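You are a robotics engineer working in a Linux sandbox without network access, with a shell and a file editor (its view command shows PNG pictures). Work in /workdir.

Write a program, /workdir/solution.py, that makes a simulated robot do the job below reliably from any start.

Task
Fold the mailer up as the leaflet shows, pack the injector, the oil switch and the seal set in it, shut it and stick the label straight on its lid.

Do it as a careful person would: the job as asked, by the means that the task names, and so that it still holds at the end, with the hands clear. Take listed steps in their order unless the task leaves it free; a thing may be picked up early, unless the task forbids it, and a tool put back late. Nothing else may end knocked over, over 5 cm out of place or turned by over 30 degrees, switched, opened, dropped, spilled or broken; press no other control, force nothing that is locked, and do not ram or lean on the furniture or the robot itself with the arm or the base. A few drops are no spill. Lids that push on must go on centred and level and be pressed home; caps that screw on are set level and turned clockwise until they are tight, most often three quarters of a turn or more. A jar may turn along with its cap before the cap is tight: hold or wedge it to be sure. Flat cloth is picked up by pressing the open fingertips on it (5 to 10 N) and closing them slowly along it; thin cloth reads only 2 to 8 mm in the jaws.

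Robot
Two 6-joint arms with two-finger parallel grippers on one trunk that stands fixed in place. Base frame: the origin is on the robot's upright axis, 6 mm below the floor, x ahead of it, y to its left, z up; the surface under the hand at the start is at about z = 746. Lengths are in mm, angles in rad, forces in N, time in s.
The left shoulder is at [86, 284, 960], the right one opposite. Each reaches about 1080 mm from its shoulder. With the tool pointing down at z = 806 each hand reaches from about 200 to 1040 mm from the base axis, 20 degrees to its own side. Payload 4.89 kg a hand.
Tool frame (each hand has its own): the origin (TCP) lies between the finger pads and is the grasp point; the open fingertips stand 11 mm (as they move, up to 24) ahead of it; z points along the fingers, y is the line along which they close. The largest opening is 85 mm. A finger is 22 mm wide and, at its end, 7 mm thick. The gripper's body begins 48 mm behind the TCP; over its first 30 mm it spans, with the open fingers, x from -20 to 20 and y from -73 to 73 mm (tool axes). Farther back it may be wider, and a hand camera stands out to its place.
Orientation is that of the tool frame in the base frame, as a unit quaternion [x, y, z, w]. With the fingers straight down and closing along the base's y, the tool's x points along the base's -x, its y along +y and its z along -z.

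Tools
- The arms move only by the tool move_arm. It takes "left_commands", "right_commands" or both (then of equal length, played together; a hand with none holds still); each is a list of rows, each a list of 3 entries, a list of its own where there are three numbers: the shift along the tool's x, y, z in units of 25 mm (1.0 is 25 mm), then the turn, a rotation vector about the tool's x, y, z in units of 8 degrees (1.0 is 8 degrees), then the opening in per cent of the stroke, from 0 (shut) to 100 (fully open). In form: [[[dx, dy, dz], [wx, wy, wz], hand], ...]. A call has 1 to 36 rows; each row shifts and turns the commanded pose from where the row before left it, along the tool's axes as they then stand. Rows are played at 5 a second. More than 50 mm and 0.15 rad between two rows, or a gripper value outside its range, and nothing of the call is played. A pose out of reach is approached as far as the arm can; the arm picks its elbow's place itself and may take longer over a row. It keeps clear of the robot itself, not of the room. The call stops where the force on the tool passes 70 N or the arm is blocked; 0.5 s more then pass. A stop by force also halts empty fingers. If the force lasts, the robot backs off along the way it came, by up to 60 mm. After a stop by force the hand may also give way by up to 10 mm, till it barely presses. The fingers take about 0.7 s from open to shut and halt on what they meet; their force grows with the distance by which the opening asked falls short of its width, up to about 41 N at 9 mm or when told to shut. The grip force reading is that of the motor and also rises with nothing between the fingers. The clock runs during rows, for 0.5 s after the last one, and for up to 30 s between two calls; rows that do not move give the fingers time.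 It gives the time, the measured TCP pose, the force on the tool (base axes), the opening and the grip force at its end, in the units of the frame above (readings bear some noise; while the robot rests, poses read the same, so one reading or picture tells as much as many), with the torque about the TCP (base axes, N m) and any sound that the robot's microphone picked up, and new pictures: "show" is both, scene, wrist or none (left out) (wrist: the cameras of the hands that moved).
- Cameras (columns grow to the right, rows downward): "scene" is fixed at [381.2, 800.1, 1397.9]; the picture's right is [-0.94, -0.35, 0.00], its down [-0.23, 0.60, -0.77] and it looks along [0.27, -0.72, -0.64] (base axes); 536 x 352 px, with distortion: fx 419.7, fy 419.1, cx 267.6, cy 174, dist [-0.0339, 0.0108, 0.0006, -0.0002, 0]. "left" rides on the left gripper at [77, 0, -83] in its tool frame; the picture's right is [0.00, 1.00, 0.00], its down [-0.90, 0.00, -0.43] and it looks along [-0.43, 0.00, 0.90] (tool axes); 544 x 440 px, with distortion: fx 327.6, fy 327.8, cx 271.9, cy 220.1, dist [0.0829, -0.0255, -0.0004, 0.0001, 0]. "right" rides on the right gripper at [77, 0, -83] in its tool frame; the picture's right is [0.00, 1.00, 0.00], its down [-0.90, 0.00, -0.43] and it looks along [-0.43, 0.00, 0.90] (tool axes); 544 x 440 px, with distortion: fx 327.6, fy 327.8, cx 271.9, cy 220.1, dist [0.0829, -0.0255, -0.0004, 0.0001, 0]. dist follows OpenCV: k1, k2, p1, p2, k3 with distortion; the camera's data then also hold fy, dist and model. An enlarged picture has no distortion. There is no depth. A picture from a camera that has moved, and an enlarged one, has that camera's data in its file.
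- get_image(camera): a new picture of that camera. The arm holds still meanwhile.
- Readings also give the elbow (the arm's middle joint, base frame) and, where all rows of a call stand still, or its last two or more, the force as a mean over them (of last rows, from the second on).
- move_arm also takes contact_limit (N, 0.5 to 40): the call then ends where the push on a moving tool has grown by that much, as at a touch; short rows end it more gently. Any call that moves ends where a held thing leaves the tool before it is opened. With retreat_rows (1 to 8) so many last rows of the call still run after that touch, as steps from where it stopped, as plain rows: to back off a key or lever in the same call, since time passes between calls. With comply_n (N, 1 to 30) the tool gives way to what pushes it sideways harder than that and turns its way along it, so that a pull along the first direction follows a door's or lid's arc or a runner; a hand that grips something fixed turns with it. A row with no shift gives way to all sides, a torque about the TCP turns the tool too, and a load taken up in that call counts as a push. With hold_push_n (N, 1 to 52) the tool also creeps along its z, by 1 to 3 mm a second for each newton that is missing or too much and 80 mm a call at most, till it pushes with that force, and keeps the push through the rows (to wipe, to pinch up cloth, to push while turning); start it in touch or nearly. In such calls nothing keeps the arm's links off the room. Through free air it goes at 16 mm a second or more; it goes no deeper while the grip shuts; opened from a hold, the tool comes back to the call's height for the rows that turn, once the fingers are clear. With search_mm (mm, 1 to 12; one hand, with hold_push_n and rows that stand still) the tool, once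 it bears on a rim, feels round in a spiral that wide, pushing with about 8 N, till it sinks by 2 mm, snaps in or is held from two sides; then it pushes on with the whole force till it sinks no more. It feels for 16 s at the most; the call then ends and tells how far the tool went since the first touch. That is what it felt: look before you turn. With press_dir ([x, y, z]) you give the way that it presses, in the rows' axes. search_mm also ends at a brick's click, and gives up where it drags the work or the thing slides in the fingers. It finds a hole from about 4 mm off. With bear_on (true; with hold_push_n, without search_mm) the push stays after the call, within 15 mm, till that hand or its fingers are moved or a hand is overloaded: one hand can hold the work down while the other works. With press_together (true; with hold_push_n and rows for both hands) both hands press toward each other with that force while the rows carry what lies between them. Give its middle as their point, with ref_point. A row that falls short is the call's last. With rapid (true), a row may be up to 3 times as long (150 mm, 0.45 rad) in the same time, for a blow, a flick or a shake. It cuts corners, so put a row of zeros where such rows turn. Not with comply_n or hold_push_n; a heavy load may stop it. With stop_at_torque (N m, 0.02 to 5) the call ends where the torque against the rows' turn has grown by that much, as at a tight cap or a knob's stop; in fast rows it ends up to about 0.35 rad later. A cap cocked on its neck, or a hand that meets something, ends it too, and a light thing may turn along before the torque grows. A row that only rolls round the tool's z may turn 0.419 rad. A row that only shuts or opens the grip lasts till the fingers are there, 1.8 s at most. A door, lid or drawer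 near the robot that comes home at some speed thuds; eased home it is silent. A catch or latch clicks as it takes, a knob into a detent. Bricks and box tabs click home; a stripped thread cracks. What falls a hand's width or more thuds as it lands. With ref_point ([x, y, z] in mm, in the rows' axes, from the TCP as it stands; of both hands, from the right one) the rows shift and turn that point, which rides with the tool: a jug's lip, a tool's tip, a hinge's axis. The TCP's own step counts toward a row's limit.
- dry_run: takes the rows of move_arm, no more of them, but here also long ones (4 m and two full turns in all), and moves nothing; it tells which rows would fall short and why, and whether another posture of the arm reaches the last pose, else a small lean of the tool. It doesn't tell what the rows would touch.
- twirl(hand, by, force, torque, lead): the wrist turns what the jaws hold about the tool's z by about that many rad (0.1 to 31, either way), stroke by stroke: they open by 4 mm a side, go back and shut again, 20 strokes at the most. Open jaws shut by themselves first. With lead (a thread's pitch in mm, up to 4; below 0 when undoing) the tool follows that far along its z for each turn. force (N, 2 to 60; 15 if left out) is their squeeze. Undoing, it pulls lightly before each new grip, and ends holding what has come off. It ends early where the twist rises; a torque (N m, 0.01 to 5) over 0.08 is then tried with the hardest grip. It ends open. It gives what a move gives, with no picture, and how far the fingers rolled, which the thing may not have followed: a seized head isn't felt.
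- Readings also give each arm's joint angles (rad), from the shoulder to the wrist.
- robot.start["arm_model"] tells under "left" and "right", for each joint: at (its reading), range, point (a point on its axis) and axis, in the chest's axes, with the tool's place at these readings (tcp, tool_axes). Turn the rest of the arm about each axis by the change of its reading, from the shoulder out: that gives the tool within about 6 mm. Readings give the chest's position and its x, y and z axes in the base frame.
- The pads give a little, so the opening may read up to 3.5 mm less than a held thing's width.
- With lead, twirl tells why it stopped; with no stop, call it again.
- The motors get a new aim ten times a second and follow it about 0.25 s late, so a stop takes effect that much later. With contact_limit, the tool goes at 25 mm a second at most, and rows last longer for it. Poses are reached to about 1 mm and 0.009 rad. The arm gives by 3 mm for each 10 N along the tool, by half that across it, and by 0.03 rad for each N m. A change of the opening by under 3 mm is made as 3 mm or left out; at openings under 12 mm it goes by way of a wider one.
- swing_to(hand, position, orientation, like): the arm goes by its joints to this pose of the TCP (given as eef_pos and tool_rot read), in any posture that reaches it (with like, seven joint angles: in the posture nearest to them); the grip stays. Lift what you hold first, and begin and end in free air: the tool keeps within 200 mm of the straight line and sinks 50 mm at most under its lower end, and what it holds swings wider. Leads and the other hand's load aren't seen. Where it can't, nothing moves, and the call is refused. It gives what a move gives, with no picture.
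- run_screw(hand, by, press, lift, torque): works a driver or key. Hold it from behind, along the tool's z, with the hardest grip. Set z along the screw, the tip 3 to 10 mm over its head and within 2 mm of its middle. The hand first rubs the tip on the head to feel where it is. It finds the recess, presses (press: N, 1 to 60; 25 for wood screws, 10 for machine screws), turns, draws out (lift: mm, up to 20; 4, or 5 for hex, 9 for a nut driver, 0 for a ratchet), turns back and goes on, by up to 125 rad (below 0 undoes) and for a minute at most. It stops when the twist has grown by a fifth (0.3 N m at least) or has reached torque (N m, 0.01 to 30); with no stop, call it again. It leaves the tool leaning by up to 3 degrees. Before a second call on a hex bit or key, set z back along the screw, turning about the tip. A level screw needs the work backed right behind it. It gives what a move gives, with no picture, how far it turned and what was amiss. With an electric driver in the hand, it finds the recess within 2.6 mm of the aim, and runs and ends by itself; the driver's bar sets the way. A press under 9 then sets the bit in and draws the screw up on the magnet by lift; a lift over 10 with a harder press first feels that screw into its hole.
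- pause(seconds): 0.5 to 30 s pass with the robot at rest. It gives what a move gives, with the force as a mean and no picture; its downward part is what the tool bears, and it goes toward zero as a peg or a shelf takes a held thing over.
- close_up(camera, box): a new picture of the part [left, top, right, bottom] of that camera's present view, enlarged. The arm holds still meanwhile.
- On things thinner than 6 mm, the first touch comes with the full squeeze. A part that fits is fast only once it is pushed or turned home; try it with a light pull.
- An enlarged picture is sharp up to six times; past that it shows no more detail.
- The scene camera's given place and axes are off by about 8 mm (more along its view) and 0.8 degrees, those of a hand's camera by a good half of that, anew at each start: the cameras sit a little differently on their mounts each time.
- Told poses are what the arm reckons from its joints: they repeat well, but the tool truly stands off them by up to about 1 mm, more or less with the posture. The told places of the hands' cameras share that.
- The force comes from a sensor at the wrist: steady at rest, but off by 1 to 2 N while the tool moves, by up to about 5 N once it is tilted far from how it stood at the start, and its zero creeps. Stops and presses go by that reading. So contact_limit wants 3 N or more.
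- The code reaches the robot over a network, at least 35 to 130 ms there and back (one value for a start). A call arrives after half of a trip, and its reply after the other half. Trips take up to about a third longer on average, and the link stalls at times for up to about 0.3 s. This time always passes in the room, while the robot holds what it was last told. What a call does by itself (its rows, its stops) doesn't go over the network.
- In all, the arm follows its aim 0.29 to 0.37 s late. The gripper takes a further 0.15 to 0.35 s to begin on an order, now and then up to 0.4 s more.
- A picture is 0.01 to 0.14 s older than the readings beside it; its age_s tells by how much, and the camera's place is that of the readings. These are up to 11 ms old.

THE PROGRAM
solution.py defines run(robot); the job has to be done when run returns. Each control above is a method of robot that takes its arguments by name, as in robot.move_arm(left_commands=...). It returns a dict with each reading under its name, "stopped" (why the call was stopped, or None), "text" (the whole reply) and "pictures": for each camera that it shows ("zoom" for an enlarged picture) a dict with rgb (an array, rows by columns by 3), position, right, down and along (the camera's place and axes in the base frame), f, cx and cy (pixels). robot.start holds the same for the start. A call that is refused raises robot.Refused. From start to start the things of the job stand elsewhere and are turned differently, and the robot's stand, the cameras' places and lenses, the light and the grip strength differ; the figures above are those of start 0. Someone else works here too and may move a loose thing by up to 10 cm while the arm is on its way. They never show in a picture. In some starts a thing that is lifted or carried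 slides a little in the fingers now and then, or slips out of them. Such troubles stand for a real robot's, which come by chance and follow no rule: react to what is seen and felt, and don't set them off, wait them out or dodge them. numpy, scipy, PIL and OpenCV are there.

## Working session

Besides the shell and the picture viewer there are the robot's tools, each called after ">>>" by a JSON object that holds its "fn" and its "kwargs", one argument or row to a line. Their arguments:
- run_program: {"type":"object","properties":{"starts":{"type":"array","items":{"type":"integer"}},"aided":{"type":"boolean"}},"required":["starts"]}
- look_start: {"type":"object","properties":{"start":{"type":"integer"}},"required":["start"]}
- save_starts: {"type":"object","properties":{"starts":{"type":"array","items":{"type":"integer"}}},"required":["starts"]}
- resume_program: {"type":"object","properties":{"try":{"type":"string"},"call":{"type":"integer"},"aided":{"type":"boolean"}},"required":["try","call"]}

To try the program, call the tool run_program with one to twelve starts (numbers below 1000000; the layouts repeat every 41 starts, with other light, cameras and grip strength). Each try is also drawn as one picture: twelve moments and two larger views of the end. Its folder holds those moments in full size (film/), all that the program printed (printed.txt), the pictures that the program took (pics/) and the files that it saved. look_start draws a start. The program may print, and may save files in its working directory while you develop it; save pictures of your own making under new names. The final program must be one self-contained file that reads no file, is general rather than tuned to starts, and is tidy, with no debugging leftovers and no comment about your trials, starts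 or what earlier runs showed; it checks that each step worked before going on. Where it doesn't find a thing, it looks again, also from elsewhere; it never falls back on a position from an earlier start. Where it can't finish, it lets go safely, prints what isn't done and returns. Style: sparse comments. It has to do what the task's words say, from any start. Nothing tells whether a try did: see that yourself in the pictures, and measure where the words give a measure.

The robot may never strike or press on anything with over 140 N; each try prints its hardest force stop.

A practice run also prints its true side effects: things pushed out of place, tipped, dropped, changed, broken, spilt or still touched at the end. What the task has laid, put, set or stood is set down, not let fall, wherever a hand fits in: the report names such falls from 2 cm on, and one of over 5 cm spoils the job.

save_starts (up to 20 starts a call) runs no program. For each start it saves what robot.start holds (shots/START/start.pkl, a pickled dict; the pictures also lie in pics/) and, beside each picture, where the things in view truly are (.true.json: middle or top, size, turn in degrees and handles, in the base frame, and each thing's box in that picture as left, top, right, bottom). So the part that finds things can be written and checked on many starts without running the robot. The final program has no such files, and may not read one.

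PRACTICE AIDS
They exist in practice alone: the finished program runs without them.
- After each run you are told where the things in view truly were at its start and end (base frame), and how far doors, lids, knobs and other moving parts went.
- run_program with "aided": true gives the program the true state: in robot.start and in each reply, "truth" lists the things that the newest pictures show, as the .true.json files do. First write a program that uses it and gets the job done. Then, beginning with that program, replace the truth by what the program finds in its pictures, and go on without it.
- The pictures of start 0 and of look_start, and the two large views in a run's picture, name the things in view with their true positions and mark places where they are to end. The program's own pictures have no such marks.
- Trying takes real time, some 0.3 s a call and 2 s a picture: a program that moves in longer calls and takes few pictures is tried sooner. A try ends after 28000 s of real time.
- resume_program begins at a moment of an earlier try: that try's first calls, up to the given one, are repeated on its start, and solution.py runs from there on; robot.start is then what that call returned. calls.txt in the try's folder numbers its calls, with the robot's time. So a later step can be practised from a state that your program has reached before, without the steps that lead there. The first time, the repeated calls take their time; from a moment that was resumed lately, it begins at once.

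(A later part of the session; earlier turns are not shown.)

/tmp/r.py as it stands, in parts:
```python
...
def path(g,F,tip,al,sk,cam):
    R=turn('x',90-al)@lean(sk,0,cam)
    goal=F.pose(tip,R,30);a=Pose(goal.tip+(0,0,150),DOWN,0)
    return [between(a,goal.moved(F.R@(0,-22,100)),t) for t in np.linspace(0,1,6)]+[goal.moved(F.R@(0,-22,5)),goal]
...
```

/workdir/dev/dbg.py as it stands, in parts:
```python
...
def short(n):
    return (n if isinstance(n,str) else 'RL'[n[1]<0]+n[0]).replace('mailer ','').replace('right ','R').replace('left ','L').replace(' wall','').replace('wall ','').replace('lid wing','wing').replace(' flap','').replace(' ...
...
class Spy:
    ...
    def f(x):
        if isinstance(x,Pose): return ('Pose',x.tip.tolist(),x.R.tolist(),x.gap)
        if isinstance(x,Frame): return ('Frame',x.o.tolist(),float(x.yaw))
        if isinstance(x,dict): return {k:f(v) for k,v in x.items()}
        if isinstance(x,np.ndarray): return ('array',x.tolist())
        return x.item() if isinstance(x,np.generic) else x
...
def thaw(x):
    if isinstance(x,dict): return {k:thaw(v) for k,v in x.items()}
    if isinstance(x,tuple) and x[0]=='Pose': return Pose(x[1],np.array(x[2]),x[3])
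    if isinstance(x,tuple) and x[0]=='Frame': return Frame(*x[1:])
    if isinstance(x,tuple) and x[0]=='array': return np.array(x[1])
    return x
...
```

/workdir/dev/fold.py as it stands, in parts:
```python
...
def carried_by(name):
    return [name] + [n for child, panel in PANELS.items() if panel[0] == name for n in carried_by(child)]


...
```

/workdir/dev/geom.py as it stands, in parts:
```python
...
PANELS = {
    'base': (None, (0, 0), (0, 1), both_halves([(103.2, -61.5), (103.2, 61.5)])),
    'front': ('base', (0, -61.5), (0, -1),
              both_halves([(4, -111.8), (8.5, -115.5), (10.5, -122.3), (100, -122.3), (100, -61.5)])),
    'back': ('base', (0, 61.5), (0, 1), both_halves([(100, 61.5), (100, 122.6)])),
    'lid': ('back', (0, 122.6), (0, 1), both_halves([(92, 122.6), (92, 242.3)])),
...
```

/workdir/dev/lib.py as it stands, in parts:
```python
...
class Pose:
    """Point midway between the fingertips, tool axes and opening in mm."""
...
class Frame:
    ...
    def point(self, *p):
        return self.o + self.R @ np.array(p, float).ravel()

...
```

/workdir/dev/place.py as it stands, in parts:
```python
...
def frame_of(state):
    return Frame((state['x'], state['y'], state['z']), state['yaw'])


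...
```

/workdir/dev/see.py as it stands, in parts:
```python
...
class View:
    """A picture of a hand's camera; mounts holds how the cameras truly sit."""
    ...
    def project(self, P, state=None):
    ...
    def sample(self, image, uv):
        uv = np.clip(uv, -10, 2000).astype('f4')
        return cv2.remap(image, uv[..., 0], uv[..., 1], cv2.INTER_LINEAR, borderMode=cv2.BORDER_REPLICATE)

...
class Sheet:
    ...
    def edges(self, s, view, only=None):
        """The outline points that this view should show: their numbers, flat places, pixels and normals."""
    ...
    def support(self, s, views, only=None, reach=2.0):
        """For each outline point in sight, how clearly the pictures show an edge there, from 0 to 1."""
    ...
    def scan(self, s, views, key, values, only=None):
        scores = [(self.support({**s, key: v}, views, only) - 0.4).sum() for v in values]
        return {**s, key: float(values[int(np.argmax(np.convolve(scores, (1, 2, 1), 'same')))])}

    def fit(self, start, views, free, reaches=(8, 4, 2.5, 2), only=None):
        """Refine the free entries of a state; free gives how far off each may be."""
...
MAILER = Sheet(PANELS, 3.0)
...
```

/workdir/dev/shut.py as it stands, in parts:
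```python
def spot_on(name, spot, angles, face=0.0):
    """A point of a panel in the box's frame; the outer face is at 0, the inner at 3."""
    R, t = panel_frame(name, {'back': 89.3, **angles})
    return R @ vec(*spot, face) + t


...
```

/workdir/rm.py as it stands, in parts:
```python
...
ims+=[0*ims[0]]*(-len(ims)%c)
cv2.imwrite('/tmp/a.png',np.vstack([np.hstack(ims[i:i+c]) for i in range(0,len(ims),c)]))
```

```bash
cd /workdir; cat dev/fold.py dev/pack.py dev/label.py
```

```text
def hold(g, hand, spot, R):
    """Pin the card to the table."""
    g.move({hand: [above(g.M, spot, R, 45), above(g.M, spot, R, 9)]})
    g.move({hand: above(g.M, spot, R, -13)}, speed=30)


def rise(g, hand, by):
    g.move({hand: [g.at[hand].moved(UP * 14), g.at[hand].moved(UP * by)]}, speed=100)


def carried_by(name):
    return [name] + [n for child, panel in PANELS.items() if panel[0] == name for n in carried_by(child)]


def measure(g, views, ranges):
    """Update the mailer's place and the angles of the panels named, which lie within the ranges given."""
    moved = [n for name in ranges for n in carried_by(name)]
    state = MAILER.fit(g.box, views, dict(x=6, y=6, yaw=3), (16, 10, 5), [n for n in PANELS if n not in moved])
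    for name, (low, high) in ranges.items():
        state = MAILER.scan(state, views, name, np.arange(low, high, 1.0), carried_by(name))
    loose = {n: 2 for n in PANELS if abs(state.get(n, 0)) > 20} | {n: 5 for n in moved}
    g.box = MAILER.fit(state, views, dict(x=3, y=3, yaw=1) | loose, (8, 4, 2.5, 2))
    versus(g, 'measure %.2f' % MAILER.support(g.box, views, moved).mean(), [n for n in loose if abs(g.box[n]) > 3 and (n in moved or not g.box.get(('top', -1)))])  # DEBUG
    if (MAILER.support(g.box, views, moved) - 0.5).sum() <= 0:
        raise Halt('the mailer is not as expected')


def on_tuck(g, back):
    """The slanted fingers bear on the right rim of the tuck flap."""
    r, below = np.interp(back, (0, 90), (208, 194)), 16 + 16 * max(0, cosd(back))
    return g.M.pose((69, 61.5 + r * cosd(back) + below * sind(back), r * sind(back) - below * cosd(back)),
                    lean(46, 0, 180))


def on_wall(g, name, spot, angle, R):
    """Near the end of a wall's travel the push goes straight down, so that the blank stays put."""
    return g.M.pose(behind(name, spot, {name: min(angle, 148)}, R) - UP * 0.9 * max(0, angle - 148), R)


def on_back(g, back):
    R = lean(7, 70, 180)
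    return on_wall(g, 'back', (0, 108), back, R)


def on_front(g, front):
    R = lean(np.interp(front, (30, 110), (29, 5)), -90, 0)
    return on_wall(g, 'front', (40, -np.interp(front, (0, 60), (117, 108))), front, R)


def start_back(g):
    """Tip the blank over the table's edge to get a finger under its far end, and break the back crease."""
    M, upright, R = g.M, lean(0, 0, -90), lean(46, 0, 180)
    lever = 100 - g.edge.local(M.o)[1]
    g.move({'left': [above(M, (-10, -100), upright, z) for z in (60, 7)],
            'right': [M.pose((135, 272, 120), R), M.pose((110, 272, 14), R)]})
    g.move({'left': above(M, (-10, -100), upright, 3 - 0.28 * lever)}, speed=20, rest=1)
    g.move({'right': M.pose((69, 272, 12), R)}, speed=60)
    g.move({'left': above(M, (-10, -100), upright, 10)}, speed=30)
    rise(g, 'left', 40)
    hold(g, 'left', (-50, 15), lean(30, 180, -90))
    g.box['back'] = 75
    g.move({'right': [on_tuck(g, a) for a in (15, 30, 45, 60, 75)]}, speed=120)
    tell(g, 'up', 'scene')  # DEBUG
    g.box['back'] = 35
    g.move({'right': [on_tuck(g, a) for a in (60, 45, 28)]}, speed=120)
    rise(g, 'left', 40)


def raise_back(g):
    start_back(g)
    hold(g, 'left', (-205, 15), lean(25, 180, -90))
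    bend = 158
    for _ in range(4):
        R, aside = lean(20, 20, 180), 110 * g.M.R[:, 0]
        arc = [on_tuck(g, a) for a in np.linspace(g.box['back'] - 10, 130, 8)]
        down = [g.M.pose(behind('lid', (50, 205), {'back': 127}, R), R), on_back(g, 128)]
        g.box['back'] = 128
        g.move({'right': arc}, speed=150)
        g.move({'right': down}, speed=100)
        g.box['back'] = bend
        g.move({'right': on_back(g, bend)}, speed=40, rest=40)
        tell(g, 'held %d' % bend, 'right')  # DEBUG
        g.box['back'] = 128
        g.move({'right': down[-1]}, speed=60)
        g.move({'right': [down[0], arc[-1]]}, speed=100)
        g.box['back'] = bend - 72
        arc = [on_tuck(g, a) for a in np.linspace(130, 62, 6)]
        g.move({'right': arc}, speed=120)
        views = g.look({'right': [arc[-1].moved(aside), viewpoint(g.M, (70, 50, 70), 360, tilted(1, 45, 0))]})
        g.box.update({('back ear', s): -10 for s in HAND})
        measure(g, views, {'back': (15, 110)})
        if g.box['back'] > 83 or bend >= 163:
            break
        bend = min(163, bend + 1.2 * (88 - g.box['back']))
        start = on_tuck(g, g.box['back'] - 10)
        g.move({'right': [start.moved(aside), start]})
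    rise(g, 'left', 90)


def raise_front(g):
    g.move({'left': g.M.pose((-70, 0, 100), lean(30, -163, -90))})
    hold(g, 'left', (-50, 9), lean(30, -163, -90))
    under, out = on_front(g, 0).moved(UP * -8), -g.M.R[:, 1]
    g.move({'right': [under.moved(13 * out + UP * 90), under.moved(13 * out + UP * 5)]})
    g.move({'right': under}, speed=60)
    bend, start = 158, 0
    for _ in range(3):
        g.box['front'] = bend
        g.move({'right': [on_front(g, a) for a in np.linspace(start, bend, 11)]}, speed=60, rest=40)
        tell(g, 'held %d' % bend, 'right')  # DEBUG
        g.box['front'] = bend - 72
        g.move({'right': [on_front(g, a) for a in np.linspace(bend, 55, 7)]}, speed=60)
        views = g.look({'right': [g.at['right'].moved(UP * 60), viewpoint(g.M, (70, -20, 30), 320, tilted(1, 40, -17))]})
        g.box.update({('front ear', s): -14 for s in HAND})
        measure(g, views, {'front': (15, 100)} | {('front ear', s): (-35, 10) for s in HAND})
        if g.box['front'] > 83 or bend >= 163:
            break
        bend, start = min(163, bend + 1.2 * (90 - g.box['front'])), 55
        g.move({'right': [on_front(g, start).moved(UP * 60), on_front(g, start)]})


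def on_ear(g, side, end, angle):
    wall = 'back' if end > 0 else 'front'
    ear = wall + ' ear', side
    R = tilted(side, np.interp(angle, (0, 70, 160), (42, 38, 33) if end > 0 else (5, 22, 22)),
               np.interp(angle, (0, 45, 160), (-15, 10, 19) if end > 0 else (6, 0, -18)))
    return g.M.pose(behind(ear, (side * 143, end * 80), {wall: 86, ear: angle}, R), R)


def backed_off(pose, by):
    return pose.moved(-by * pose.R[:, 2])


def look_at_side(g, side):
    return g.look({HAND[side]: viewpoint(g.M, (side * 90, 5, 30), 290, tilted(side, 28, 0))})


def fold_ears(g, side):
    hand = HAND[side]
    ears = {1: ('back ear', side), -1: ('front ear', side)}
    bends = {1: 154, -1: 154}
    for _ in range(4):
        for end, bend in bends.items():
            start = g.box.get(ears[end], 0) - 20
            first = on_ear(g, side, end, start)
            g.move({hand: [backed_off(first, 90), first]})
            g.box[ears[end]] = bend
            g.move({hand: [on_ear(g, side, end, a) for a in np.linspace(start, bend, 10)]}, speed=70, rest=30)
            tell(g, 'held %d' % bend, hand)  # DEBUG
            g.box[ears[end]] = 90
            g.move({hand: [on_ear(g, side, end, a) for a in np.linspace(bend, 60, 6)]}, speed=70)
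            g.move({hand: backed_off(g.at[hand], 25).moved(UP * 60)})
        measure(g, look_at_side(g, side), {ear: (-20, 125) for ear in ears.values()})
        bends = {end: min(170, bend + 1.3 * (93 - g.box[ears[end]])) for end, bend in bends.items()
                 if g.box[ears[end]] < 86}
        if not bends:
            return


def under_flap(g, side, outer):
    """The shut fingers lift the side flap, at first with their narrow side, which keeps them off the table's edge."""
    R = tilted(side, np.interp(outer, (20, 90), (30, 14)), np.interp(outer, (20, 90), (-11, 15)))
    R = R @ turn('z', side * np.interp(outer, (15, 75), (90, 0)))
    spot = side * np.interp(outer, (0, 20, 50, 90), (233, 222, 210, 206)), np.interp(outer, (10, 90), (-63, -15))
    curl = min(outer, 10) / 2
    return g.M.pose(behind(('inner', side), spot, {('outer', side): outer, ('top', side): curl, ('inner', side): curl}, R), R)


def on_flap(g, side, curl):
    """The inner finger bears on the upright side flap, and the outer one backs the wall as the flap curls over."""
    R = tilted(side, np.interp(curl, (115, 150), (14, 7)), np.interp(curl, (10, 130), (15, 38)))
    Rp, t = panel_frame(('inner', side), {('outer', side): 90, ('top', side): curl / 2, ('inner', side): curl / 2})
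    out = R[:, 1] * np.sign(R[0, 1] * side)
    hull = np.vstack([TIP_HULL, TIP_HULL * (1, 0, 1)]) @ R.T
    depth = (hull[hull @ out < 0.1] @ Rp[:, 2]).max()
    corner = t + Rp @ vec(side * np.interp(curl, (10, 150), (206, 213)), np.interp(curl, (10, 130), (-15, 32)), -depth)
    span = max(0, np.interp(curl, (100, 125), (114, 106)) - side * corner[0])
    gap = np.interp(curl, (10, 60), (0, span)) / abs(out[0])
    return g.M.pose(corner + out * gap / 2, R, gap)


def roll_side(g, side):
    hand, under = HAND[side], under_flap(g, side, 0)
    beside = under.moved(side * 22 * g.M.R[:, 0])
    g.move({hand: [beside.moved(UP * 110), beside.moved(UP * 30)]})
    if g.move({hand: beside}, speed=25, contact_limit=10):
        raise Halt('the %s flap does not overhang the table' % hand)
    g.move({hand: under}, speed=50)
    tell(g, 'under', hand)  # DEBUG
    g.box.update({('outer', side): 90, ('top', side): 5, ('inner', side): 5})
    g.move({hand: [under_flap(g, side, a) for a in range(10, 91, 10)]}, speed=80)
    tell(g, 'flap up', hand, 'scene')  # DEBUG
    g.box.update({('top', side): 75, ('inner', side): 75})
    g.move({hand: [on_flap(g, side, a) for a in (10, 30, 50, 70, 85, 105, 120, 135, 150)]}, speed=50)
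    tell(g, 'curled F%.0f' % g.force(hand)[2], hand, 'scene')  # DEBUG


def latch_side(g, side):
    """Squeeze the wall flat, and press its rolled edge with the palm until both tabs click into their slots."""
    def at(z, gap):
        return g.M.pose((side * 100, 32, z), tilted(side, 0, 38), gap)

    hand, g.clicks = HAND[side], 0
    g.clicks = 2 * fake(g)  # DEBUG
    for gap in (6, 5, 0, 5, 0, 0):
        # Closing on the way up keeps the tabs off the floor.
        g.move({hand: [between(g.at[hand], at(32, gap), t) for t in np.linspace(0.1, 1, 8)]}, rest=4)
        tell(g, 'closed %s' % g.last.get(hand + '_finger_force'), hand)  # DEBUG
        if gap and g.width(hand) > 21:
            g.move({hand: [at(32, 32)] * 3 + [at(20, 32), at(20, 26)]}, rest=2)
            continue
        for z in (7, 2, -2, -5, -8, -11):
            g.move({hand: at(z, gap)}, speed=20, rest=1)
            if g.force(hand)[2] > (25 if g.clicks > 1 else 55):
                break
        g.move({hand: [at(20, gap), at(20, 26)]}, rest=2)
        if g.clicks > 1:
            break
    else:
        raise Halt('the tabs of the %s wall did not click home' % hand)
    tell(g, 'clicked', hand)  # DEBUG
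    g.move({hand: at(-3, 26)}, speed=20, rest=12)
    tell(g, 'flattened', hand)  # DEBUG
    g.box.update({(n, side): 90 for n in ('top', 'inner', 'front ear', 'back ear')}, front=88, back=88)
    g.move({hand: [at(20, 26), g.M.pose((side * 100, 10, 95), tilted(side, 0, 20), 30)]})


def grip_wall(g, side, v=-8, forward=0):
    pose = g.M.pose((side * 100, v, 32), tilted(side, 0, forward), 40)
    g.move({HAND[side]: [backed_off(pose, 65), pose]})
    g.move({HAND[side]: g.at[HAND[side]].moved(gap=0)}, rest=4)


def shift_box(g, side, goal):
    """Slide the box by the wall that is gripped."""
    grip = g.at[HAND[side]]
    pose = goal.pose(g.M.local(grip.tip), g.M.R.T @ grip.R)
    g.box.update(x=goal.o[0], y=goal.o[1], yaw=goal.yaw)
    g.move({HAND[side]: pose}, speed=70, rest=1)


def right_wall(g):
    fold_ears(g, 1)
    roll_side(g, 1)
    g.move({'left': g.at['left'].moved(UP * 8)})
def right_latch(g):  # DEBUG
    latch_side(g, 1)
    rise(g, 'left', 30)
    g.move({'left': g.M.pose((-150, 10, 130), tilted(-1, 25, 0))})


def left_wall(g):
    grip_wall(g, 1)
    shift_box(g, 1, workplace(g, 170, OVERHANG - 3, 0))
    measure(g, look_at_side(g, -1), {(n, -1): (-25, 10) for n in ('front ear', 'back ear')})
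    fold_ears(g, -1)
def left_roll(g):  # DEBUG
    roll_side(g, -1)
    latch_side(g, -1)


# name: (where it is set down in the box, its turn there, whether it is gripped across its width)
STOWAGE = {'injector': ((-25, -1), 0, True), 'oil switch': ((54, -12), 90, True), 'seal set': ((-20, -20), 0, False)}
INJECTOR_ROW = 29.0


def in_box(g, p):
    return (abs(g.M.local(p)[:2]) < (92, 58)).all()


def lookout(g, side, forward=5):
    return viewpoint(g.M, (side * 25, -5, 35), 380, tilted(side, 32, forward))


def inspect(g):
    """Look into the open box: update its place and return the cartons that lie in it."""
    views = g.look({HAND[s]: over(g, HAND[s], lookout(g, s), 100) for s in HAND})
    measure(g, views, {})
    found = {name: find_carton(views, g.whites, name, g.box['z'] + 3, lambda p: in_box(g, p), 9) for name in CARTONS}
    for n, f in found.items(): carton_note(g, n, f)  # DEBUG
    return {name: frame for name, frame in found.items() if frame}


def put_in(g, name):
    (u, v), yaw, across = STOWAGE[name]
    grip, lane, slid = pick(g, name, across, depth=11), min(v, -18), 0.0

    def at(*place):
        pose = max((setting(grip, g.cartons[name], Frame(g.M.point(place), g.M.yaw + yaw + k)) for k in (0, 180)),
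                   key=lambda p: p.R[:, 0] @ g.M.R @ (-1, -1, 0))
        return pose.moved(-slid * pose.R[:, 0])

    gate = g.M.point(-180, lane, 77)
    own, other = g.look({'left': [grip.moved(UP * 42), at(-240, lane, 43), at(-180, lane, 77)]}, ('left', 'right'))
    seen = find_carton([own], g.whites, name, gate[2], lambda p: np.linalg.norm(p - gate) < 40, 7)
    carton_note(g, name, seen)  # DEBUG
    if seen and np.linalg.norm(seen.o - gate) > 3:
        slid = (seen.o - gate) @ g.at['left'].R[:, 0]
    measure(g, [other], {})
    if holds(g, name, across):
        g.move({'left': [at(u, lane, 77), at(u, lane, 45)]}, speed=120)
    if holds(g, name, across):
        g.move({'left': [at(u, v, 29), at(u, v, 0)]}, speed=25, contact_limit=6)
        tell(g, 'down', 'left', 'right')  # DEBUG
    g.move({'left': g.at['left'].moved(UP, gap=grip.gap + 11)}, rest=3)
    forward = lane - g.M.local(g.at['left'].tip)[1]
    g.move({'left': [g.at['left'].moved(g.M.R @ d) for d in ((0, 0, 22), (0, forward, 45), (0, forward, 85))]})


def push_back(g, injector):
    """Push the injector toward the back wall with two fingers."""
    (u, v, _), R = g.M.local(injector.o), tilted(-1, 9, 0)
    u, start, end = np.clip(u, -30, -20), max(v - 40, -41), INJECTOR_ROW - 34
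    g.move({'left': g.M.pose((u, start, 100), R, 32)})
    grip_wall(g, 1)
    g.move({'left': g.M.pose((u, start, 36), R, 32)})
    if not g.move({'left': g.M.pose((u, start, 12), R, 32)}, speed=25, contact_limit=6):
        g.move({'left': g.M.pose((u, end, 12), R, 32)}, speed=30, rest=1)
    g.move({'left': [g.at['left'].moved(g.M.R @ (0, -2, 25)), g.M.pose((u, -25, 100), R, 32)]})
    let_go(g, 'right', 30)


def pack(g):
    g.move({'left': lookout(g, -1)})
    shift_box(g, 1, bench(g))
    let_go(g, 'right', 30)
    packed = inspect(g)
    for name in STOWAGE:
        for _ in range(4):
            if name not in packed:
                put_in(g, name)
            elif name == 'injector' and g.M.local(packed[name].o)[1] < INJECTOR_ROW - 4:
                push_back(g, packed[name])
            else:
                break
            packed = inspect(g)
        if name not in packed:
            raise Halt('the %s is not in the box' % name)


LABEL_PLACE = (20, 1.5, 62.5)
PINCHES = [turn('x', 90 - slope) @ lean(skew, 0, 0) for slope, skew in ((35, 0), (45, 0), (40, -22), (55, -35))]


def on_label(frame, R, shift=(0, 0, 0), roll=0, gap=0):
    """The jaws on the label's front right corner, which they bend up; roll lifts its right end."""
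    fold, Q = vec(18.3, 0, 0), turn('y', -roll)
    tip = vec(40, -15.3, 1.2) - 20 * unit(R[:, 2] * (0, 1, 1))
    return frame.pose(fold + Q @ (tip - fold) + shift, Q @ R, gap)


def flat_picture(view, origin, R, margin=0):
    """The lettered part of a label that lies in this plane, at one pixel to the millimetre."""
    u, v = np.meshgrid(np.arange(-50.0 - margin, 51 + margin), np.arange(-13.0 - margin, 43 + margin))
    return view.sample(view.blue, view.project(origin + np.dstack([u, v]) @ R[:, :2].T))


def find_lettering(view, lettering, place, slope=0):
    """The frame of the label, which lies near this place with its front raised by the slope."""
    raised, best = turn('x', -slope), []
    origin = place.point(vec(0, 46, 1) - 46 * raised[:, 1])
    for yaw in np.arange(-25, 25.1, 0.5):
        picture = flat_picture(view, origin, place.R @ raised @ turn('z', yaw), 35)
        _, score, _, (u, v) = cv2.minMaxLoc(cv2.matchTemplate(picture, lettering, cv2.TM_CCOEFF_NORMED))
        best.append((score, u - 35, v - 35, yaw))
    score, u, v, yaw = max(best)
    note('lettering', np.round(max(best), 2))  # DEBUG
    return Frame(place.point(turn('z', yaw) @ (u, v, 0)), place.yaw + yaw) if score > 0.5 else None


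def locate_label(g):
    """Update the label's place on the feeder and return a picture of its lettering."""
    wider = overviews(g)
    for _ in range(4):
        square = Frame(frame_of(g.label).o, -90)
        views = [g.look({'right': over(g, 'right', viewpoint(square, (0, 0, 0), 250, tilted(1, out, 20)))})[0]
                 for out in (22, -4)]
        state = LABEL.fit(g.label, views, PLACE, (14, 8, 4, 2.5, 2))
        note('label support %.2f' % LABEL.support(state, views).mean())  # DEBUG
        if LABEL.support(state, views).mean() > 0.7:
            g.label = state
            return flat_picture(views[1], frame_of(state).o, frame_of(state).R)
        g.label = spot_label(next(wider), g.whites, g.box['z']) or g.label
    raise Halt('the label was not found on its feeder')


def peel_path(place, R):
    return [on_label(place, R, shift, roll) for shift, roll in
            [((0, 0, 0), a) for a in range(5, 31, 5)] + [((0, 0, 10), 30), ((0, 5, 25), 30)]]


def peel(g):
    """Take the label off its feeder, starting at its right end. Returns the tool's axes on it and its lettering."""
    for _ in range(4):
        lettering = locate_label(g)
        L = frame_of(g.label)
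        R = next((R for R in PINCHES if g.reaches('right', [on_label(L, R, (0, -32, -15))] + peel_path(L, R))), None)
        if R is None:
            raise Halt('the label is out of reach')
        drop = vec(40, -39, -8) + 9 * abs(R[:, 1]) - L.local(on_label(L, R).tip)
        views = g.look({'right': [on_label(L, R, drop + (0, -22, z), gap=18) for z in (70, 25)]})
        note('label support %.2f' % LABEL.support(g.label, views, reach=6).mean())  # DEBUG
        if LABEL.support(g.label, views, reach=6).mean() < 0.6:
            continue
        g.move({'right': [on_label(L, R, d, gap=18) for d in (drop - (0, 22, 0), drop, (0, 0, 0))]}, speed=30, rest=1)
        g.move({'right': on_label(L, R)}, rest=4)
        lab(g, 'shut', L)  # DEBUG
        if g.move({'right': peel_path(L, R)}, speed=15, contact_limit=10):
            g.move({'right': on_label(L, R)}, speed=15)
            open_on_label(g, L, R)
            continue
        lab(g, 'peeled', L)  # DEBUG
        g.move({'right': [on_label(L, R, (0, 30, z)) for z in (55, 85)]}, speed=50, rest=2)
        lab(g, 'hanging', L)  # DEBUG
        if LABEL.support(g.label, g.look(hands=['right']), reach=4).mean() < 0.6:
            return R, lettering
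    raise Halt('the label would not come off its feeder')


def open_on_label(g, frame, R):
    clear = on_label(frame, R, 3 * abs(R[:, 1]), gap=14)
    g.move({'right': clear}, rest=4)
    g.move({'right': backed_off(clear, 35)}, speed=25)


def lay_label(g, R, lettering):
    """Set the hanging label's rear edge on the lid and swing the rest down about it."""
    def swing(*slopes):
        return [on_label(aimed, R, (0, 61 * (1 - cosd(a)), 61 * sind(a))) for a in slopes]

    aimed = Frame(g.M.point(LABEL_PLACE), g.M.yaw)
    g.move({'right': swing(55)[0].moved(g.M.R @ (90, 0, 50))}, speed=120)
    measure(g, g.look({'left': lookout(g, -1)}), {})
    aimed = place = Frame(g.M.point(LABEL_PLACE), g.M.yaw)
    for attempt in range(4):
        g.move({'right': swing(55)[0].moved(UP * 25)}, speed=100)
        g.move({'right': swing(55, 40, 30, 20, 12)}, speed=30, rest=2)
        seen = find_lettering(g.look(hands=['left'])[0], lettering, place, 12)
        lab(g, 'low', place)  # DEBUG
        if not seen:
            raise Halt('the label was lost on the way')
        if attempt == 3 or (np.linalg.norm(seen.o - place.o) < 4 and abs(seen.yaw - place.yaw) < 2):
            break
        g.move({'right': swing(20, 30, 40, 55) + [swing(55)[0].moved(UP * 25)]}, speed=30)
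        aimed = Frame(place.point(seen.local(aimed.o)), aimed.yaw + place.yaw - seen.yaw)
    g.move({'right': swing(6, 0)}, speed=20)
    return place, aimed


def stick_label(g):
    R, lettering = peel(g)
    place, aimed = lay_label(g, R, lettering)
    aside, upright = tilted(-1, 25, -10), tilted(-1, 0, 0)
    g.move({'left': [above(place, (-8, 4), aside, z) for z in (60, 8)]})
    g.move({'left': above(place, (-8, 4), aside, -4)}, speed=20, rest=1)
    open_on_label(g, aimed, R)
    g.move({'right': [g.at['right'].moved(g.M.R @ (60, 0, 50)), lookout(g, 1)]})
    g.move({'left': g.at['left'].moved(UP * 16)}, speed=30)
    for v in (0, 32, -32):
        dabs = [above(place, (u, v), upright, z + v / 40) for u in (0, -38, 38) for z in [8] + 4 * [-5.5] + [8]]
        g.move({'left': dabs}, speed=35)
        lab(g, 'dabbed', place)  # DEBUG
    views = g.look({HAND[s]: over(g, HAND[s], lookout(g, s)) for s in HAND})
    measure(g, views, {'lid': (60, 96)})
    place = Frame(g.M.point(LABEL_PLACE), g.M.yaw)
    seen = find_lettering(views[0], lettering, place, -1.5)
    if not seen or abs(seen.yaw - place.yaw) > 4 or np.linalg.norm(seen.o - place.o) > 12:
        raise Halt('the label does not sit straight on the lid')
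```

```bash
cd /workdir
cat > /tmp/t1.py <<'E'
import sys,pickle,glob,os,time
os.chdir('/tmp')
src=''.join(open(f'/workdir/dev/{f}.py').read() for f in 'lib geom see place fold pack shut label main dbg'.split())
exec(src)
def load(f):
    d=pickle.load(open(f,'rb')); st=thaw(d['state'])
    poses={h:Pose(p['tip'],p['R'],p['gap']) for h,p in d['poses'].items()}
    return st,[View(h,raw,st['mounts'],poses) for h,raw in d['views']],d['T']
if __name__=='__main__':
  for r in sorted(glob.glob('/workdir/runs/05[012]_*')):
    if not os.path.exists(r+'/s_shut.txt'): continue
    n=eval(open(r+'/s_shut.txt').read())[0]
    fs=[f for f in sorted(glob.glob(r+'/v*.pkl')) if int(f[-7:-4])>n]
    st,views,T=load(fs[0]); s=st['box']; only=carried_by('lid'); t0=time.time()
    out=[]
    for tuck,rng in ((91,(60,96)),(50,(10,70)),(60,(10,70)),(70,(10,70))):
        b=MAILER.scan({**s,'tuck':tuck},views,'lid',np.arange(*rng,1.0),only)
        b=MAILER.fit(b,views,dict(x=3,y=3,yaw=1,lid=5,tuck=10))
        su=MAILER.support(b,views)
        out.append('%.0f/%.0f %.0f %.2f'%(b['lid'],b['tuck'],(su-0.5).sum(),su.mean()))
    print(r[-12:],'true %.0f'%[t['now'] for k,t in T.items() if k.endswith('lid')][0],' | '.join(out),'%.1fs'%(time.time()-t0))
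E
python3 /tmp/t1.py; for r in runs/05[12]_*; do grep -B2 "SEE pressed" $r/log.txt | head -2 | cut -c1-60 | tr '\n' ' '; echo; done; grep -c "left the tool" runs/052*/log.txt
```

```text
/050_start13 true 80 82/96 115 0.87 | 45/57 1 0.50 | 44/64 -5 0.48 | 46/74 16 0.55 1.5s
/050_start16 true 81 81/92 134 0.89 | 71/50 21 0.56 | 44/72 11 0.53 | 46/78 25 0.58 1.6s
s/050_start2 true 87 85/90 140 0.90 | 45/51 2 0.51 | 46/61 16 0.55 | 47/75 27 0.58 1.6s
/051_start10 true 86 85/90 136 0.88 | 46/47 9 0.53 | 46/66 8 0.52 | 49/78 28 0.59 1.6s
/051_start11 true 87 85/94 107 0.84 | 45/57 -1 0.50 | 44/63 -7 0.48 | 46/75 19 0.55 1.6s
/051_start12 true 84 85/90 141 0.90 | 46/52 8 0.52 | 46/63 9 0.53 | 49/78 36 0.61 1.7s
/051_start14 true 87 85/90 121 0.86 | 45/51 -8 0.48 | 45/62 -0 0.50 | 46/73 15 0.54 1.6s
s/051_start3 true 83 84/90 145 0.90 | 46/59 6 0.52 | 46/66 9 0.53 | 47/74 28 0.58 1.6s
s/051_start4 true 84 85/90 138 0.88 | 46/59 15 0.55 | 46/60 16 0.55 | 46/68 18 0.56 1.5s
s/051_start5 true 86 84/91 125 0.88 | 45/54 -4 0.49 | 46/65 1 0.50 | 47/74 22 0.57 1.5s
s/051_start7 true 85 86/93 111 0.86 | 46/63 3 0.51 | 44/61 -10 0.46 | 46/75 12 0.54 1.6s
s/051_start8 true 86 85/93 109 0.86 | 46/51 -0 0.50 | 46/61 3 0.51 | 47/73 14 0.54 1.6s
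/052_start47 true 86 85/93 106 0.85 | 45/52 -8 0.47 | 46/64 3 0.51 | 48/75 18 0.56 1.6s
/052_start56 true 37 80/92 94 0.76 | 44/56 39 0.63 | 44/56 37 0.63 | 42/60 48 0.69 1.6s
/052_start58 true 83 85/90 130 0.90 | 46/52 7 0.52 | 46/62 10 0.53 | 47/75 26 0.58 1.6s
/052_start59 true 82 83/94 110 0.86 | 46/54 7 0.52 | 46/62 7 0.52 | 47/75 19 0.56 1.6s
/052_start60 true 86 84/91 108 0.85 | 46/57 3 0.51 | 46/68 6 0.52 | 49/79 27 0.58 1.7s
/052_start61 true 84 87/91 108 0.86 | 47/48 -5 0.49 | 47/64 3 0.51 | 46/74 3 0.51 1.7s
/052_start63 true 85 84/93 109 0.85 | 45/47 -2 0.49 | 45/63 1 0.50 | 47/74 15 0.55 1.6s
/052_start64 true 83 84/90 143 0.90 | 57/49 31 0.58 | 65/64 32 0.59 | 47/74 24 0.57 1.6s
/052_start65 true 88 86/93 100 0.83 | 44/52 -14 0.45 | 46/60 -3 0.49 | 45/73 -6 0.48 1.5s
/052_start66 true 87 85/90 113 0.86 | 43/53 -13 0.45 | 44/61 -5 0.48 | 45/72 19 0.56 1.7s
t=558.9 | r -7,-45,61 e 0,0,0 F -1,-1,2 g 0.0 stopped in row t=562.8 | r -7,-45,61 e 0,0,0 F -1,-1,2 g 0.0 
t=634.2 | r -7,-45,61 e 0,0,0 F 0,0,3 g 0.0 stopped in row 9 t=638.2 | r -7,-45,61 e 0,0,0 F 0,0,2 g 0.0 
t=588.6 | r -6,-45,61 e 0,0,0 F 1,0,2 g 0.0 stopped in row 9 t=592.6 | r -6,-45,61 e 0,0,0 F 1,0,1 g 0.0 
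t=576.3 | r -7,-45,61 e 0,0,0 F 0,0,3 g 0.0 stopped in row 9 t=580.1 | r -7,-45,61 e 0,0,0 F 0,0,3 g 0.0 
t=571.3 | r -6,-45,61 e 0,0,0 F -1,-2,3 g 0.0 stopped in row t=575.2 | r -6,-45,61 e 0,0,0 F -1,-1,2 g 0.0 
t=607.7 | r -6,-46,61 e 0,0,0 F -1,0,2 g 0.0 stopped in row  t=611.7 | r -6,-46,61 e 0,0,0 F 0,0,1 g 0.0 
t=591.3 | r -6,-45,61 e 0,0,0 F 0,0,2 g 0.0 stopped in row 9 t=595.2 | r -6,-45,61 e 0,0,0 F 0,0,2 g 0.0 

t=603.6 | r -7,-47,60 e -1,-2,4 F 1,-2,8 g 0.0 t=607.5 | r -7,-46,60 e -1,-1,4 F 1,-2,8 g 0.0 
t=568.4 | r -7,-45,61 e 0,0,0 F 0,1,2 g 0.0 stopped in row 9 t=572.2 | r -7,-45,61 e 0,0,0 F 0,1,1 g 0.0 
t=596.0 | r -7,-46,60 e 0,-1,5 F 1,-2,9 g 0.0 t=599.9 | r -7,-46,60 e 0,-1,5 F 1,-2,10 g 0.0 
t=585.4 | r -6,-45,56 e 1,0,1 F -2,-2,2 g 0.0 t=589.3 | r -5,-45,56 e 1,0,1 F -2,-2,1 g 0.0 
t=550.6 | r -6,-45,61 e 0,0,0 F -1,0,1 g 0.0 stopped in row  t=554.5 | r -6,-45,61 e 0,0,0 F -1,-1,1 g 0.0 
t=613.6 | r -7,-45,61 e 0,0,0 F 0,0,1 g 0.0 stopped in row 9 t=617.5 | r -7,-45,61 e 0,0,0 F 0,0,1 g 0.0 
t=568.2 | r -6,-46,60 e 0,-1,5 F 1,-2,9 g 0.0 t=572.1 | r -6,-46,60 e 0,-1,5 F 0,-2,9 g 0.0 
t=635.2 | r -7,-46,61 e 0,0,0 F 1,0,3 g 0.0 stopped in row 9 t=639.2 | r -7,-46,61 e 0,0,0 F 1,0,2 g 0.0 
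t=543.1 | r -6,-45,60 e 0,0,0 F -1,-1,4 g 0.0 stopped in row t=547.0 | r -6,-45,60 e 0,0,0 F -1,-1,3 g 0.0 
t=583.3 | r -6,-45,61 e 0,0,0 F 0,-1,3 g 0.0 stopped in row  t=587.3 | r -6,-45,61 e 0,0,0 F 0,-1,3 g 0.0 
t=568.2 | r -6,-45,60 e 0,0,0 F -1,1,2 g 0.0 stopped in row  t=572.1 | r -6,-45,60 e 0,0,0 F -1,1,2 g 0.0 
t=602.0 | r -7,-45,60 e 0,0,0 F 0,-2,3 g 0.0 stopped in row  t=606.0 | r -7,-45,60 e 0,0,0 F 0,-2,3 g 0.0 
runs/052_start47/log.txt:2
runs/052_start56/log.txt:3
runs/052_start58/log.txt:2
runs/052_start59/log.txt:3
runs/052_start60/log.txt:1
runs/052_start61/log.txt:3
runs/052_start63/log.txt:2
runs/052_start64/log.txt:2
runs/052_start65/log.txt:1
runs/052_start66/log.txt:1
```

```bash
cd /workdir; cat > /tmp/t2.py <<'E'
exec(open('/tmp/t1.py').read().split("if __name__")[0])
st,views,T=load('/workdir/runs/052_start56/v297.pkl')
print({k:round(t['now']) for k,t in T.items() if 'now' in t}); print({short(k):round(v,1) for k,v in st['box'].items()})
rows=[]
for s in ({**st['box'],'lid':37,'tuck':61},{**st['box'],'lid':85,'tuck':91}):
    ims=[]
    for v in views:
        im=cv2.resize(v.rgb,None,fx=2.4,fy=2.4,interpolation=cv2.INTER_CUBIC)
        _,_,uv,_=MAILER.edges(s,v); su=MAILER.support(s,[v])
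        for p,q in zip(uv,su): cv2.circle(im,tuple(((p+.5)*2.4).astype(int)),2,(0,255,0) if q>.5 else (255,0,0),-1)
        ims.append(im[50:600,200:1100])
    rows.append(np.hstack(ims))
cv2.imwrite('/tmp/a.png',np.vstack(rows)[...,::-1])
E
python3 /tmp/t2.py
```

```text
{'mailer right lid wing': 92, 'mailer left lid wing': 93, 'mailer tuck flap': 61, 'mailer right wall top': 88, 'mailer left wall top': 94, 'mailer lid': 37, 'mailer right outer wall': 90, 'mailer right inner wall': 91, 'mailer right front ear': 90, 'mailer left outer wall': 90, 'mailer left inner wall': 86}
{'x': 625.5, 'y': -10.6, 'z': 748.0, 'yaw': -84.2, 'back': 89.1, 'Rbe': 87.8, 'Lbe': 90.0, 'lid': 88, 'tuck': 91, 'Rwing': 92.9, 'Lwing': 93.2, 'front': 89.4, 'Rfe': 89.6, 'Lfe': 90.1, 'Router': 88.8, 'Rtop': 90.3, 'Rinner': 90.0, 'Louter': 88.9, 'Ltop': 90.4, 'Linner': 90.0}
```

View /tmp/a.png

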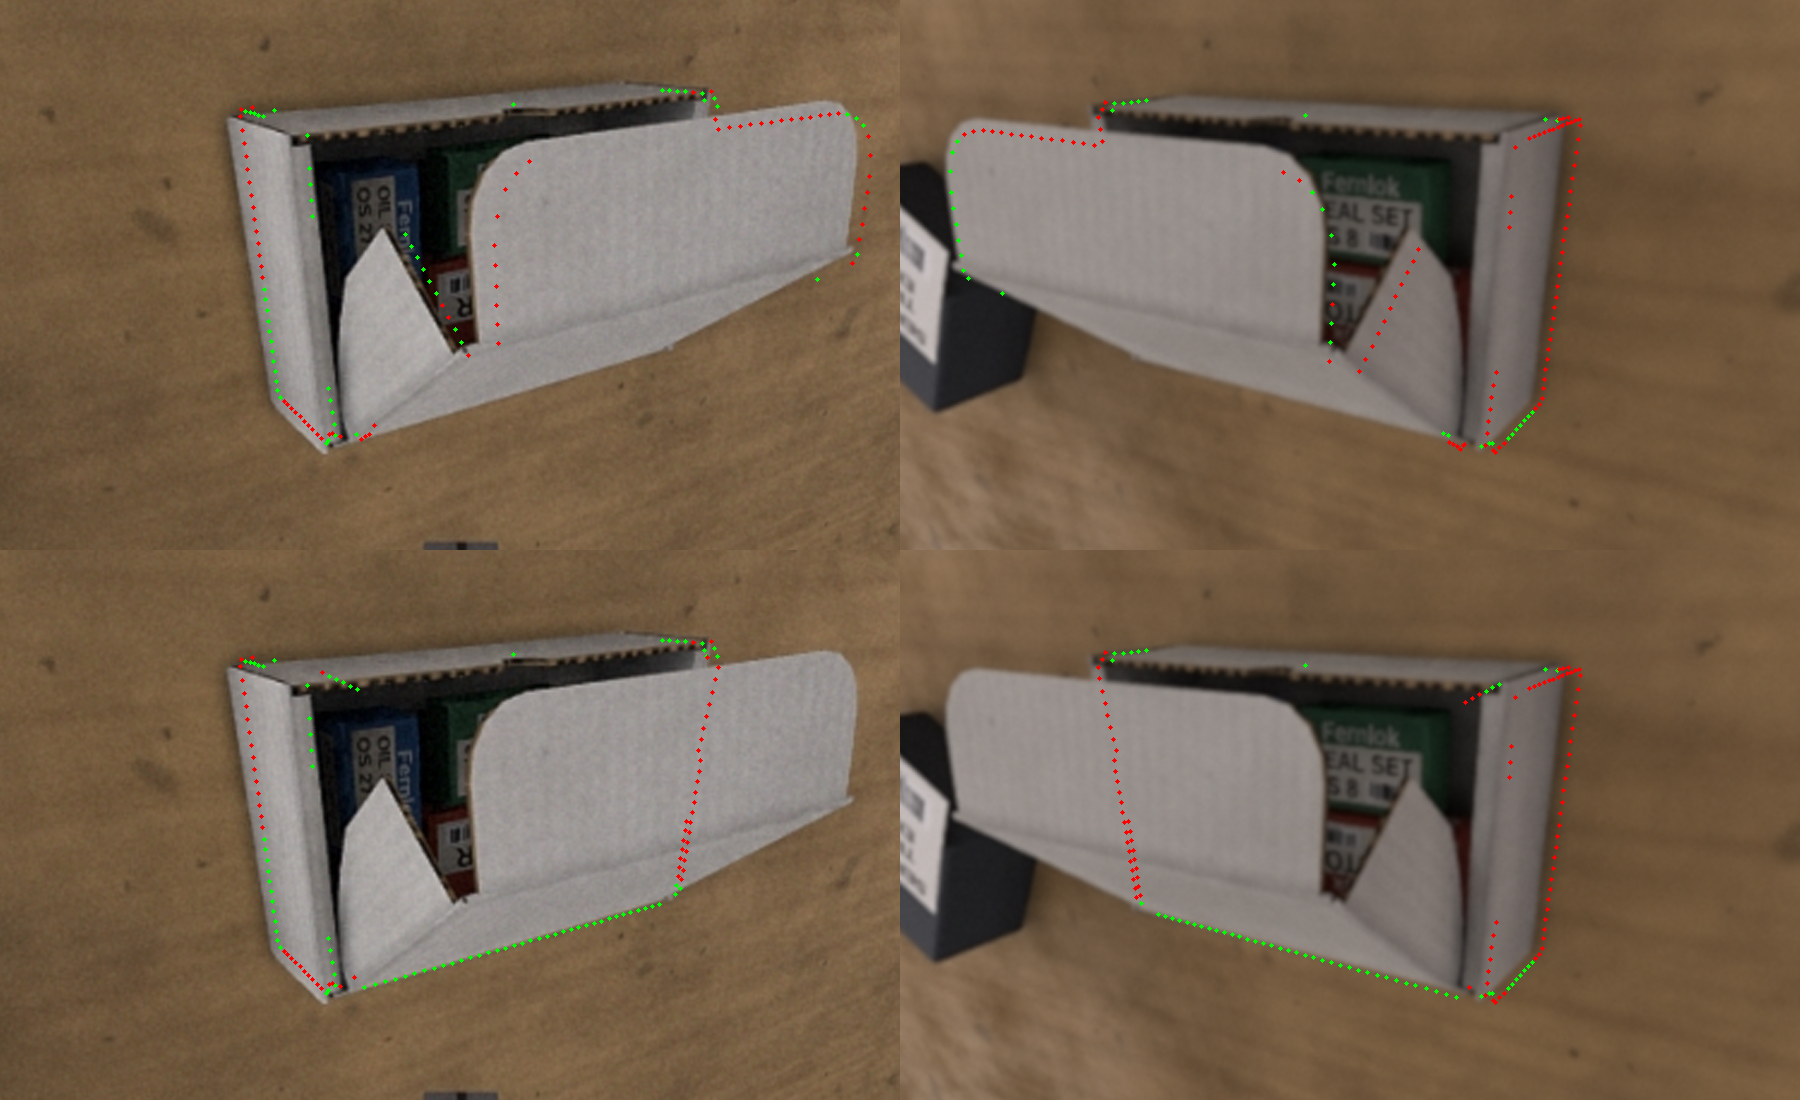

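```bash
cd /workdir; cat > /tmp/t3.py <<'E'
exec(open('/tmp/t1.py').read().split("if __name__")[0])
for r in sorted(glob.glob('/workdir/runs/052_*')):
    n=eval(open(r+'/s_shut.txt').read())[0]
    fs=[f for f in sorted(glob.glob(r+'/v*.pkl')) if int(f[-7:-4])>n]
    st,views,T=load(fs[0]); s=st['box']; only=carried_by('lid')
    s=MAILER.fit(s, views, dict(x=6, y=6, yaw=3), (16, 10, 5), [n for n in PANELS if n not in only])
    out=[]
    for tuck,rng in ((91,(60,96)),(55,(20,60)),(65,(20,60)),(75,(20,60))):
        b=MAILER.scan({**s,'tuck':tuck},views,'lid',np.arange(*rng,1.0),only)
        b=MAILER.fit(b,views,dict(x=3,y=3,yaw=1,lid=5,tuck=10))
        su=MAILER.support(b,views)
        out.append('%.0f/%.0f %.0f %.2f'%(b['lid'],b['tuck'],(su-0.5).sum(),su.mean()))
    print(r[-12:],'true %.0f'%[t['now'] for k,t in T.items() if k.endswith('lid')][0],' | '.join(out))
    M=frame_of(s); o=[]
    for lid in (20,30,40,50,60,70,75,80,85):
        pale=[]
        for v in views:
            side=1 if v.hand=='right' else -1
            P=np.array([M.point(spot_on('lid',(-side*u,w),{'lid':lid})) for u in (78,82,86) for w in (225,230,235)])
            c=v.sample(v.smooth,v.project(P)[None])[0]/st['whites'][v.hand]
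            pale.append(np.median(c[:,2]/c[:,0]))
        o.append('%d:%.2f,%.2f'%(lid,*pale))
    print('    ',*o)
E
python3 /tmp/t3.py
```

```text
/052_start47 true 86 84/93 106 0.85 | 47/65 18 0.55 | 48/66 22 0.56 | 50/81 24 0.57
     20:0.57,0.65 30:0.57,0.65 40:0.57,0.62 50:0.58,0.63 60:0.57,0.62 70:0.57,0.62 75:0.56,0.63 80:0.69,0.78 85:0.99,1.01
/052_start56 true 37 79/93 94 0.77 | 39/60 90 0.85 | 39/60 90 0.85 | 45/70 35 0.62
     20:0.60,1.15 30:0.59,1.12 40:0.99,1.00 50:1.00,1.00 60:1.00,1.00 70:1.00,1.00 75:1.01,1.00 80:1.00,1.00 85:0.99,1.00
/052_start58 true 83 85/90 125 0.90 | 46/64 8 0.53 | 47/71 18 0.56 | 50/82 30 0.59
     20:0.57,1.09 30:0.56,1.08 40:0.56,0.67 50:0.57,0.64 60:0.56,0.62 70:0.55,0.62 75:0.54,0.63 80:0.89,0.92 85:0.99,1.01
/052_start59 true 82 83/93 109 0.86 | 48/55 23 0.56 | 45/68 4 0.51 | 50/82 25 0.58
     20:0.57,0.65 30:0.57,0.65 40:0.58,0.64 50:0.59,0.64 60:0.58,0.62 70:0.58,0.63 75:0.57,0.63 80:0.98,0.99 85:1.00,1.00
/052_start60 true 86 84/92 110 0.86 | 46/68 5 0.51 | 47/74 21 0.56 | 52/86 28 0.58
     20:0.56,0.69 30:0.57,0.99 40:0.56,0.81 50:0.56,0.52 60:0.55,0.58 70:0.54,0.59 75:0.54,0.60 80:0.67,0.82 85:0.98,1.01
/052_start61 true 84 84/93 107 0.85 | 47/63 -2 0.49 | 44/68 -0 0.50 | 48/81 18 0.55
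     20:0.57,0.67 30:0.57,0.62 40:0.57,0.63 50:0.58,0.64 60:0.57,0.64 70:0.57,0.61 75:0.57,0.63 80:0.69,0.70 85:0.99,1.00
/052_start63 true 85 85/93 111 0.86 | 44/54 -5 0.48 | 49/65 30 0.58 | 49/79 26 0.58
     20:0.57,0.85 30:0.57,0.67 40:0.57,0.62 50:0.59,0.64 60:0.58,0.64 70:0.57,0.64 75:0.57,0.64 80:0.80,0.85 85:0.99,1.02
/052_start64 true 83 84/90 143 0.90 | 46/63 7 0.52 | 47/70 16 0.55 | 55/89 30 0.59
     20:0.57,0.61 30:0.58,0.61 40:0.59,0.62 50:0.58,0.63 60:0.57,0.60 70:0.58,0.61 75:0.59,0.61 80:0.90,0.94 85:0.99,1.00
/052_start65 true 88 86/93 100 0.83 | 46/55 -4 0.49 | 45/67 -4 0.49 | 49/82 17 0.55
     20:0.59,1.12 30:0.59,1.05 40:0.59,0.61 50:0.57,0.59 60:0.57,0.59 70:0.56,0.59 75:0.57,0.62 80:0.70,0.80 85:0.99,1.01
/052_start66 true 87 85/92 106 0.85 | 45/62 18 0.55 | 45/72 13 0.54 | 47/78 20 0.56
     20:0.55,0.68 30:0.56,0.67 40:0.56,0.64 50:0.54,0.65 60:0.55,0.66 70:0.55,0.66 75:0.54,0.66 80:0.65,0.80 85:0.98,1.00
```

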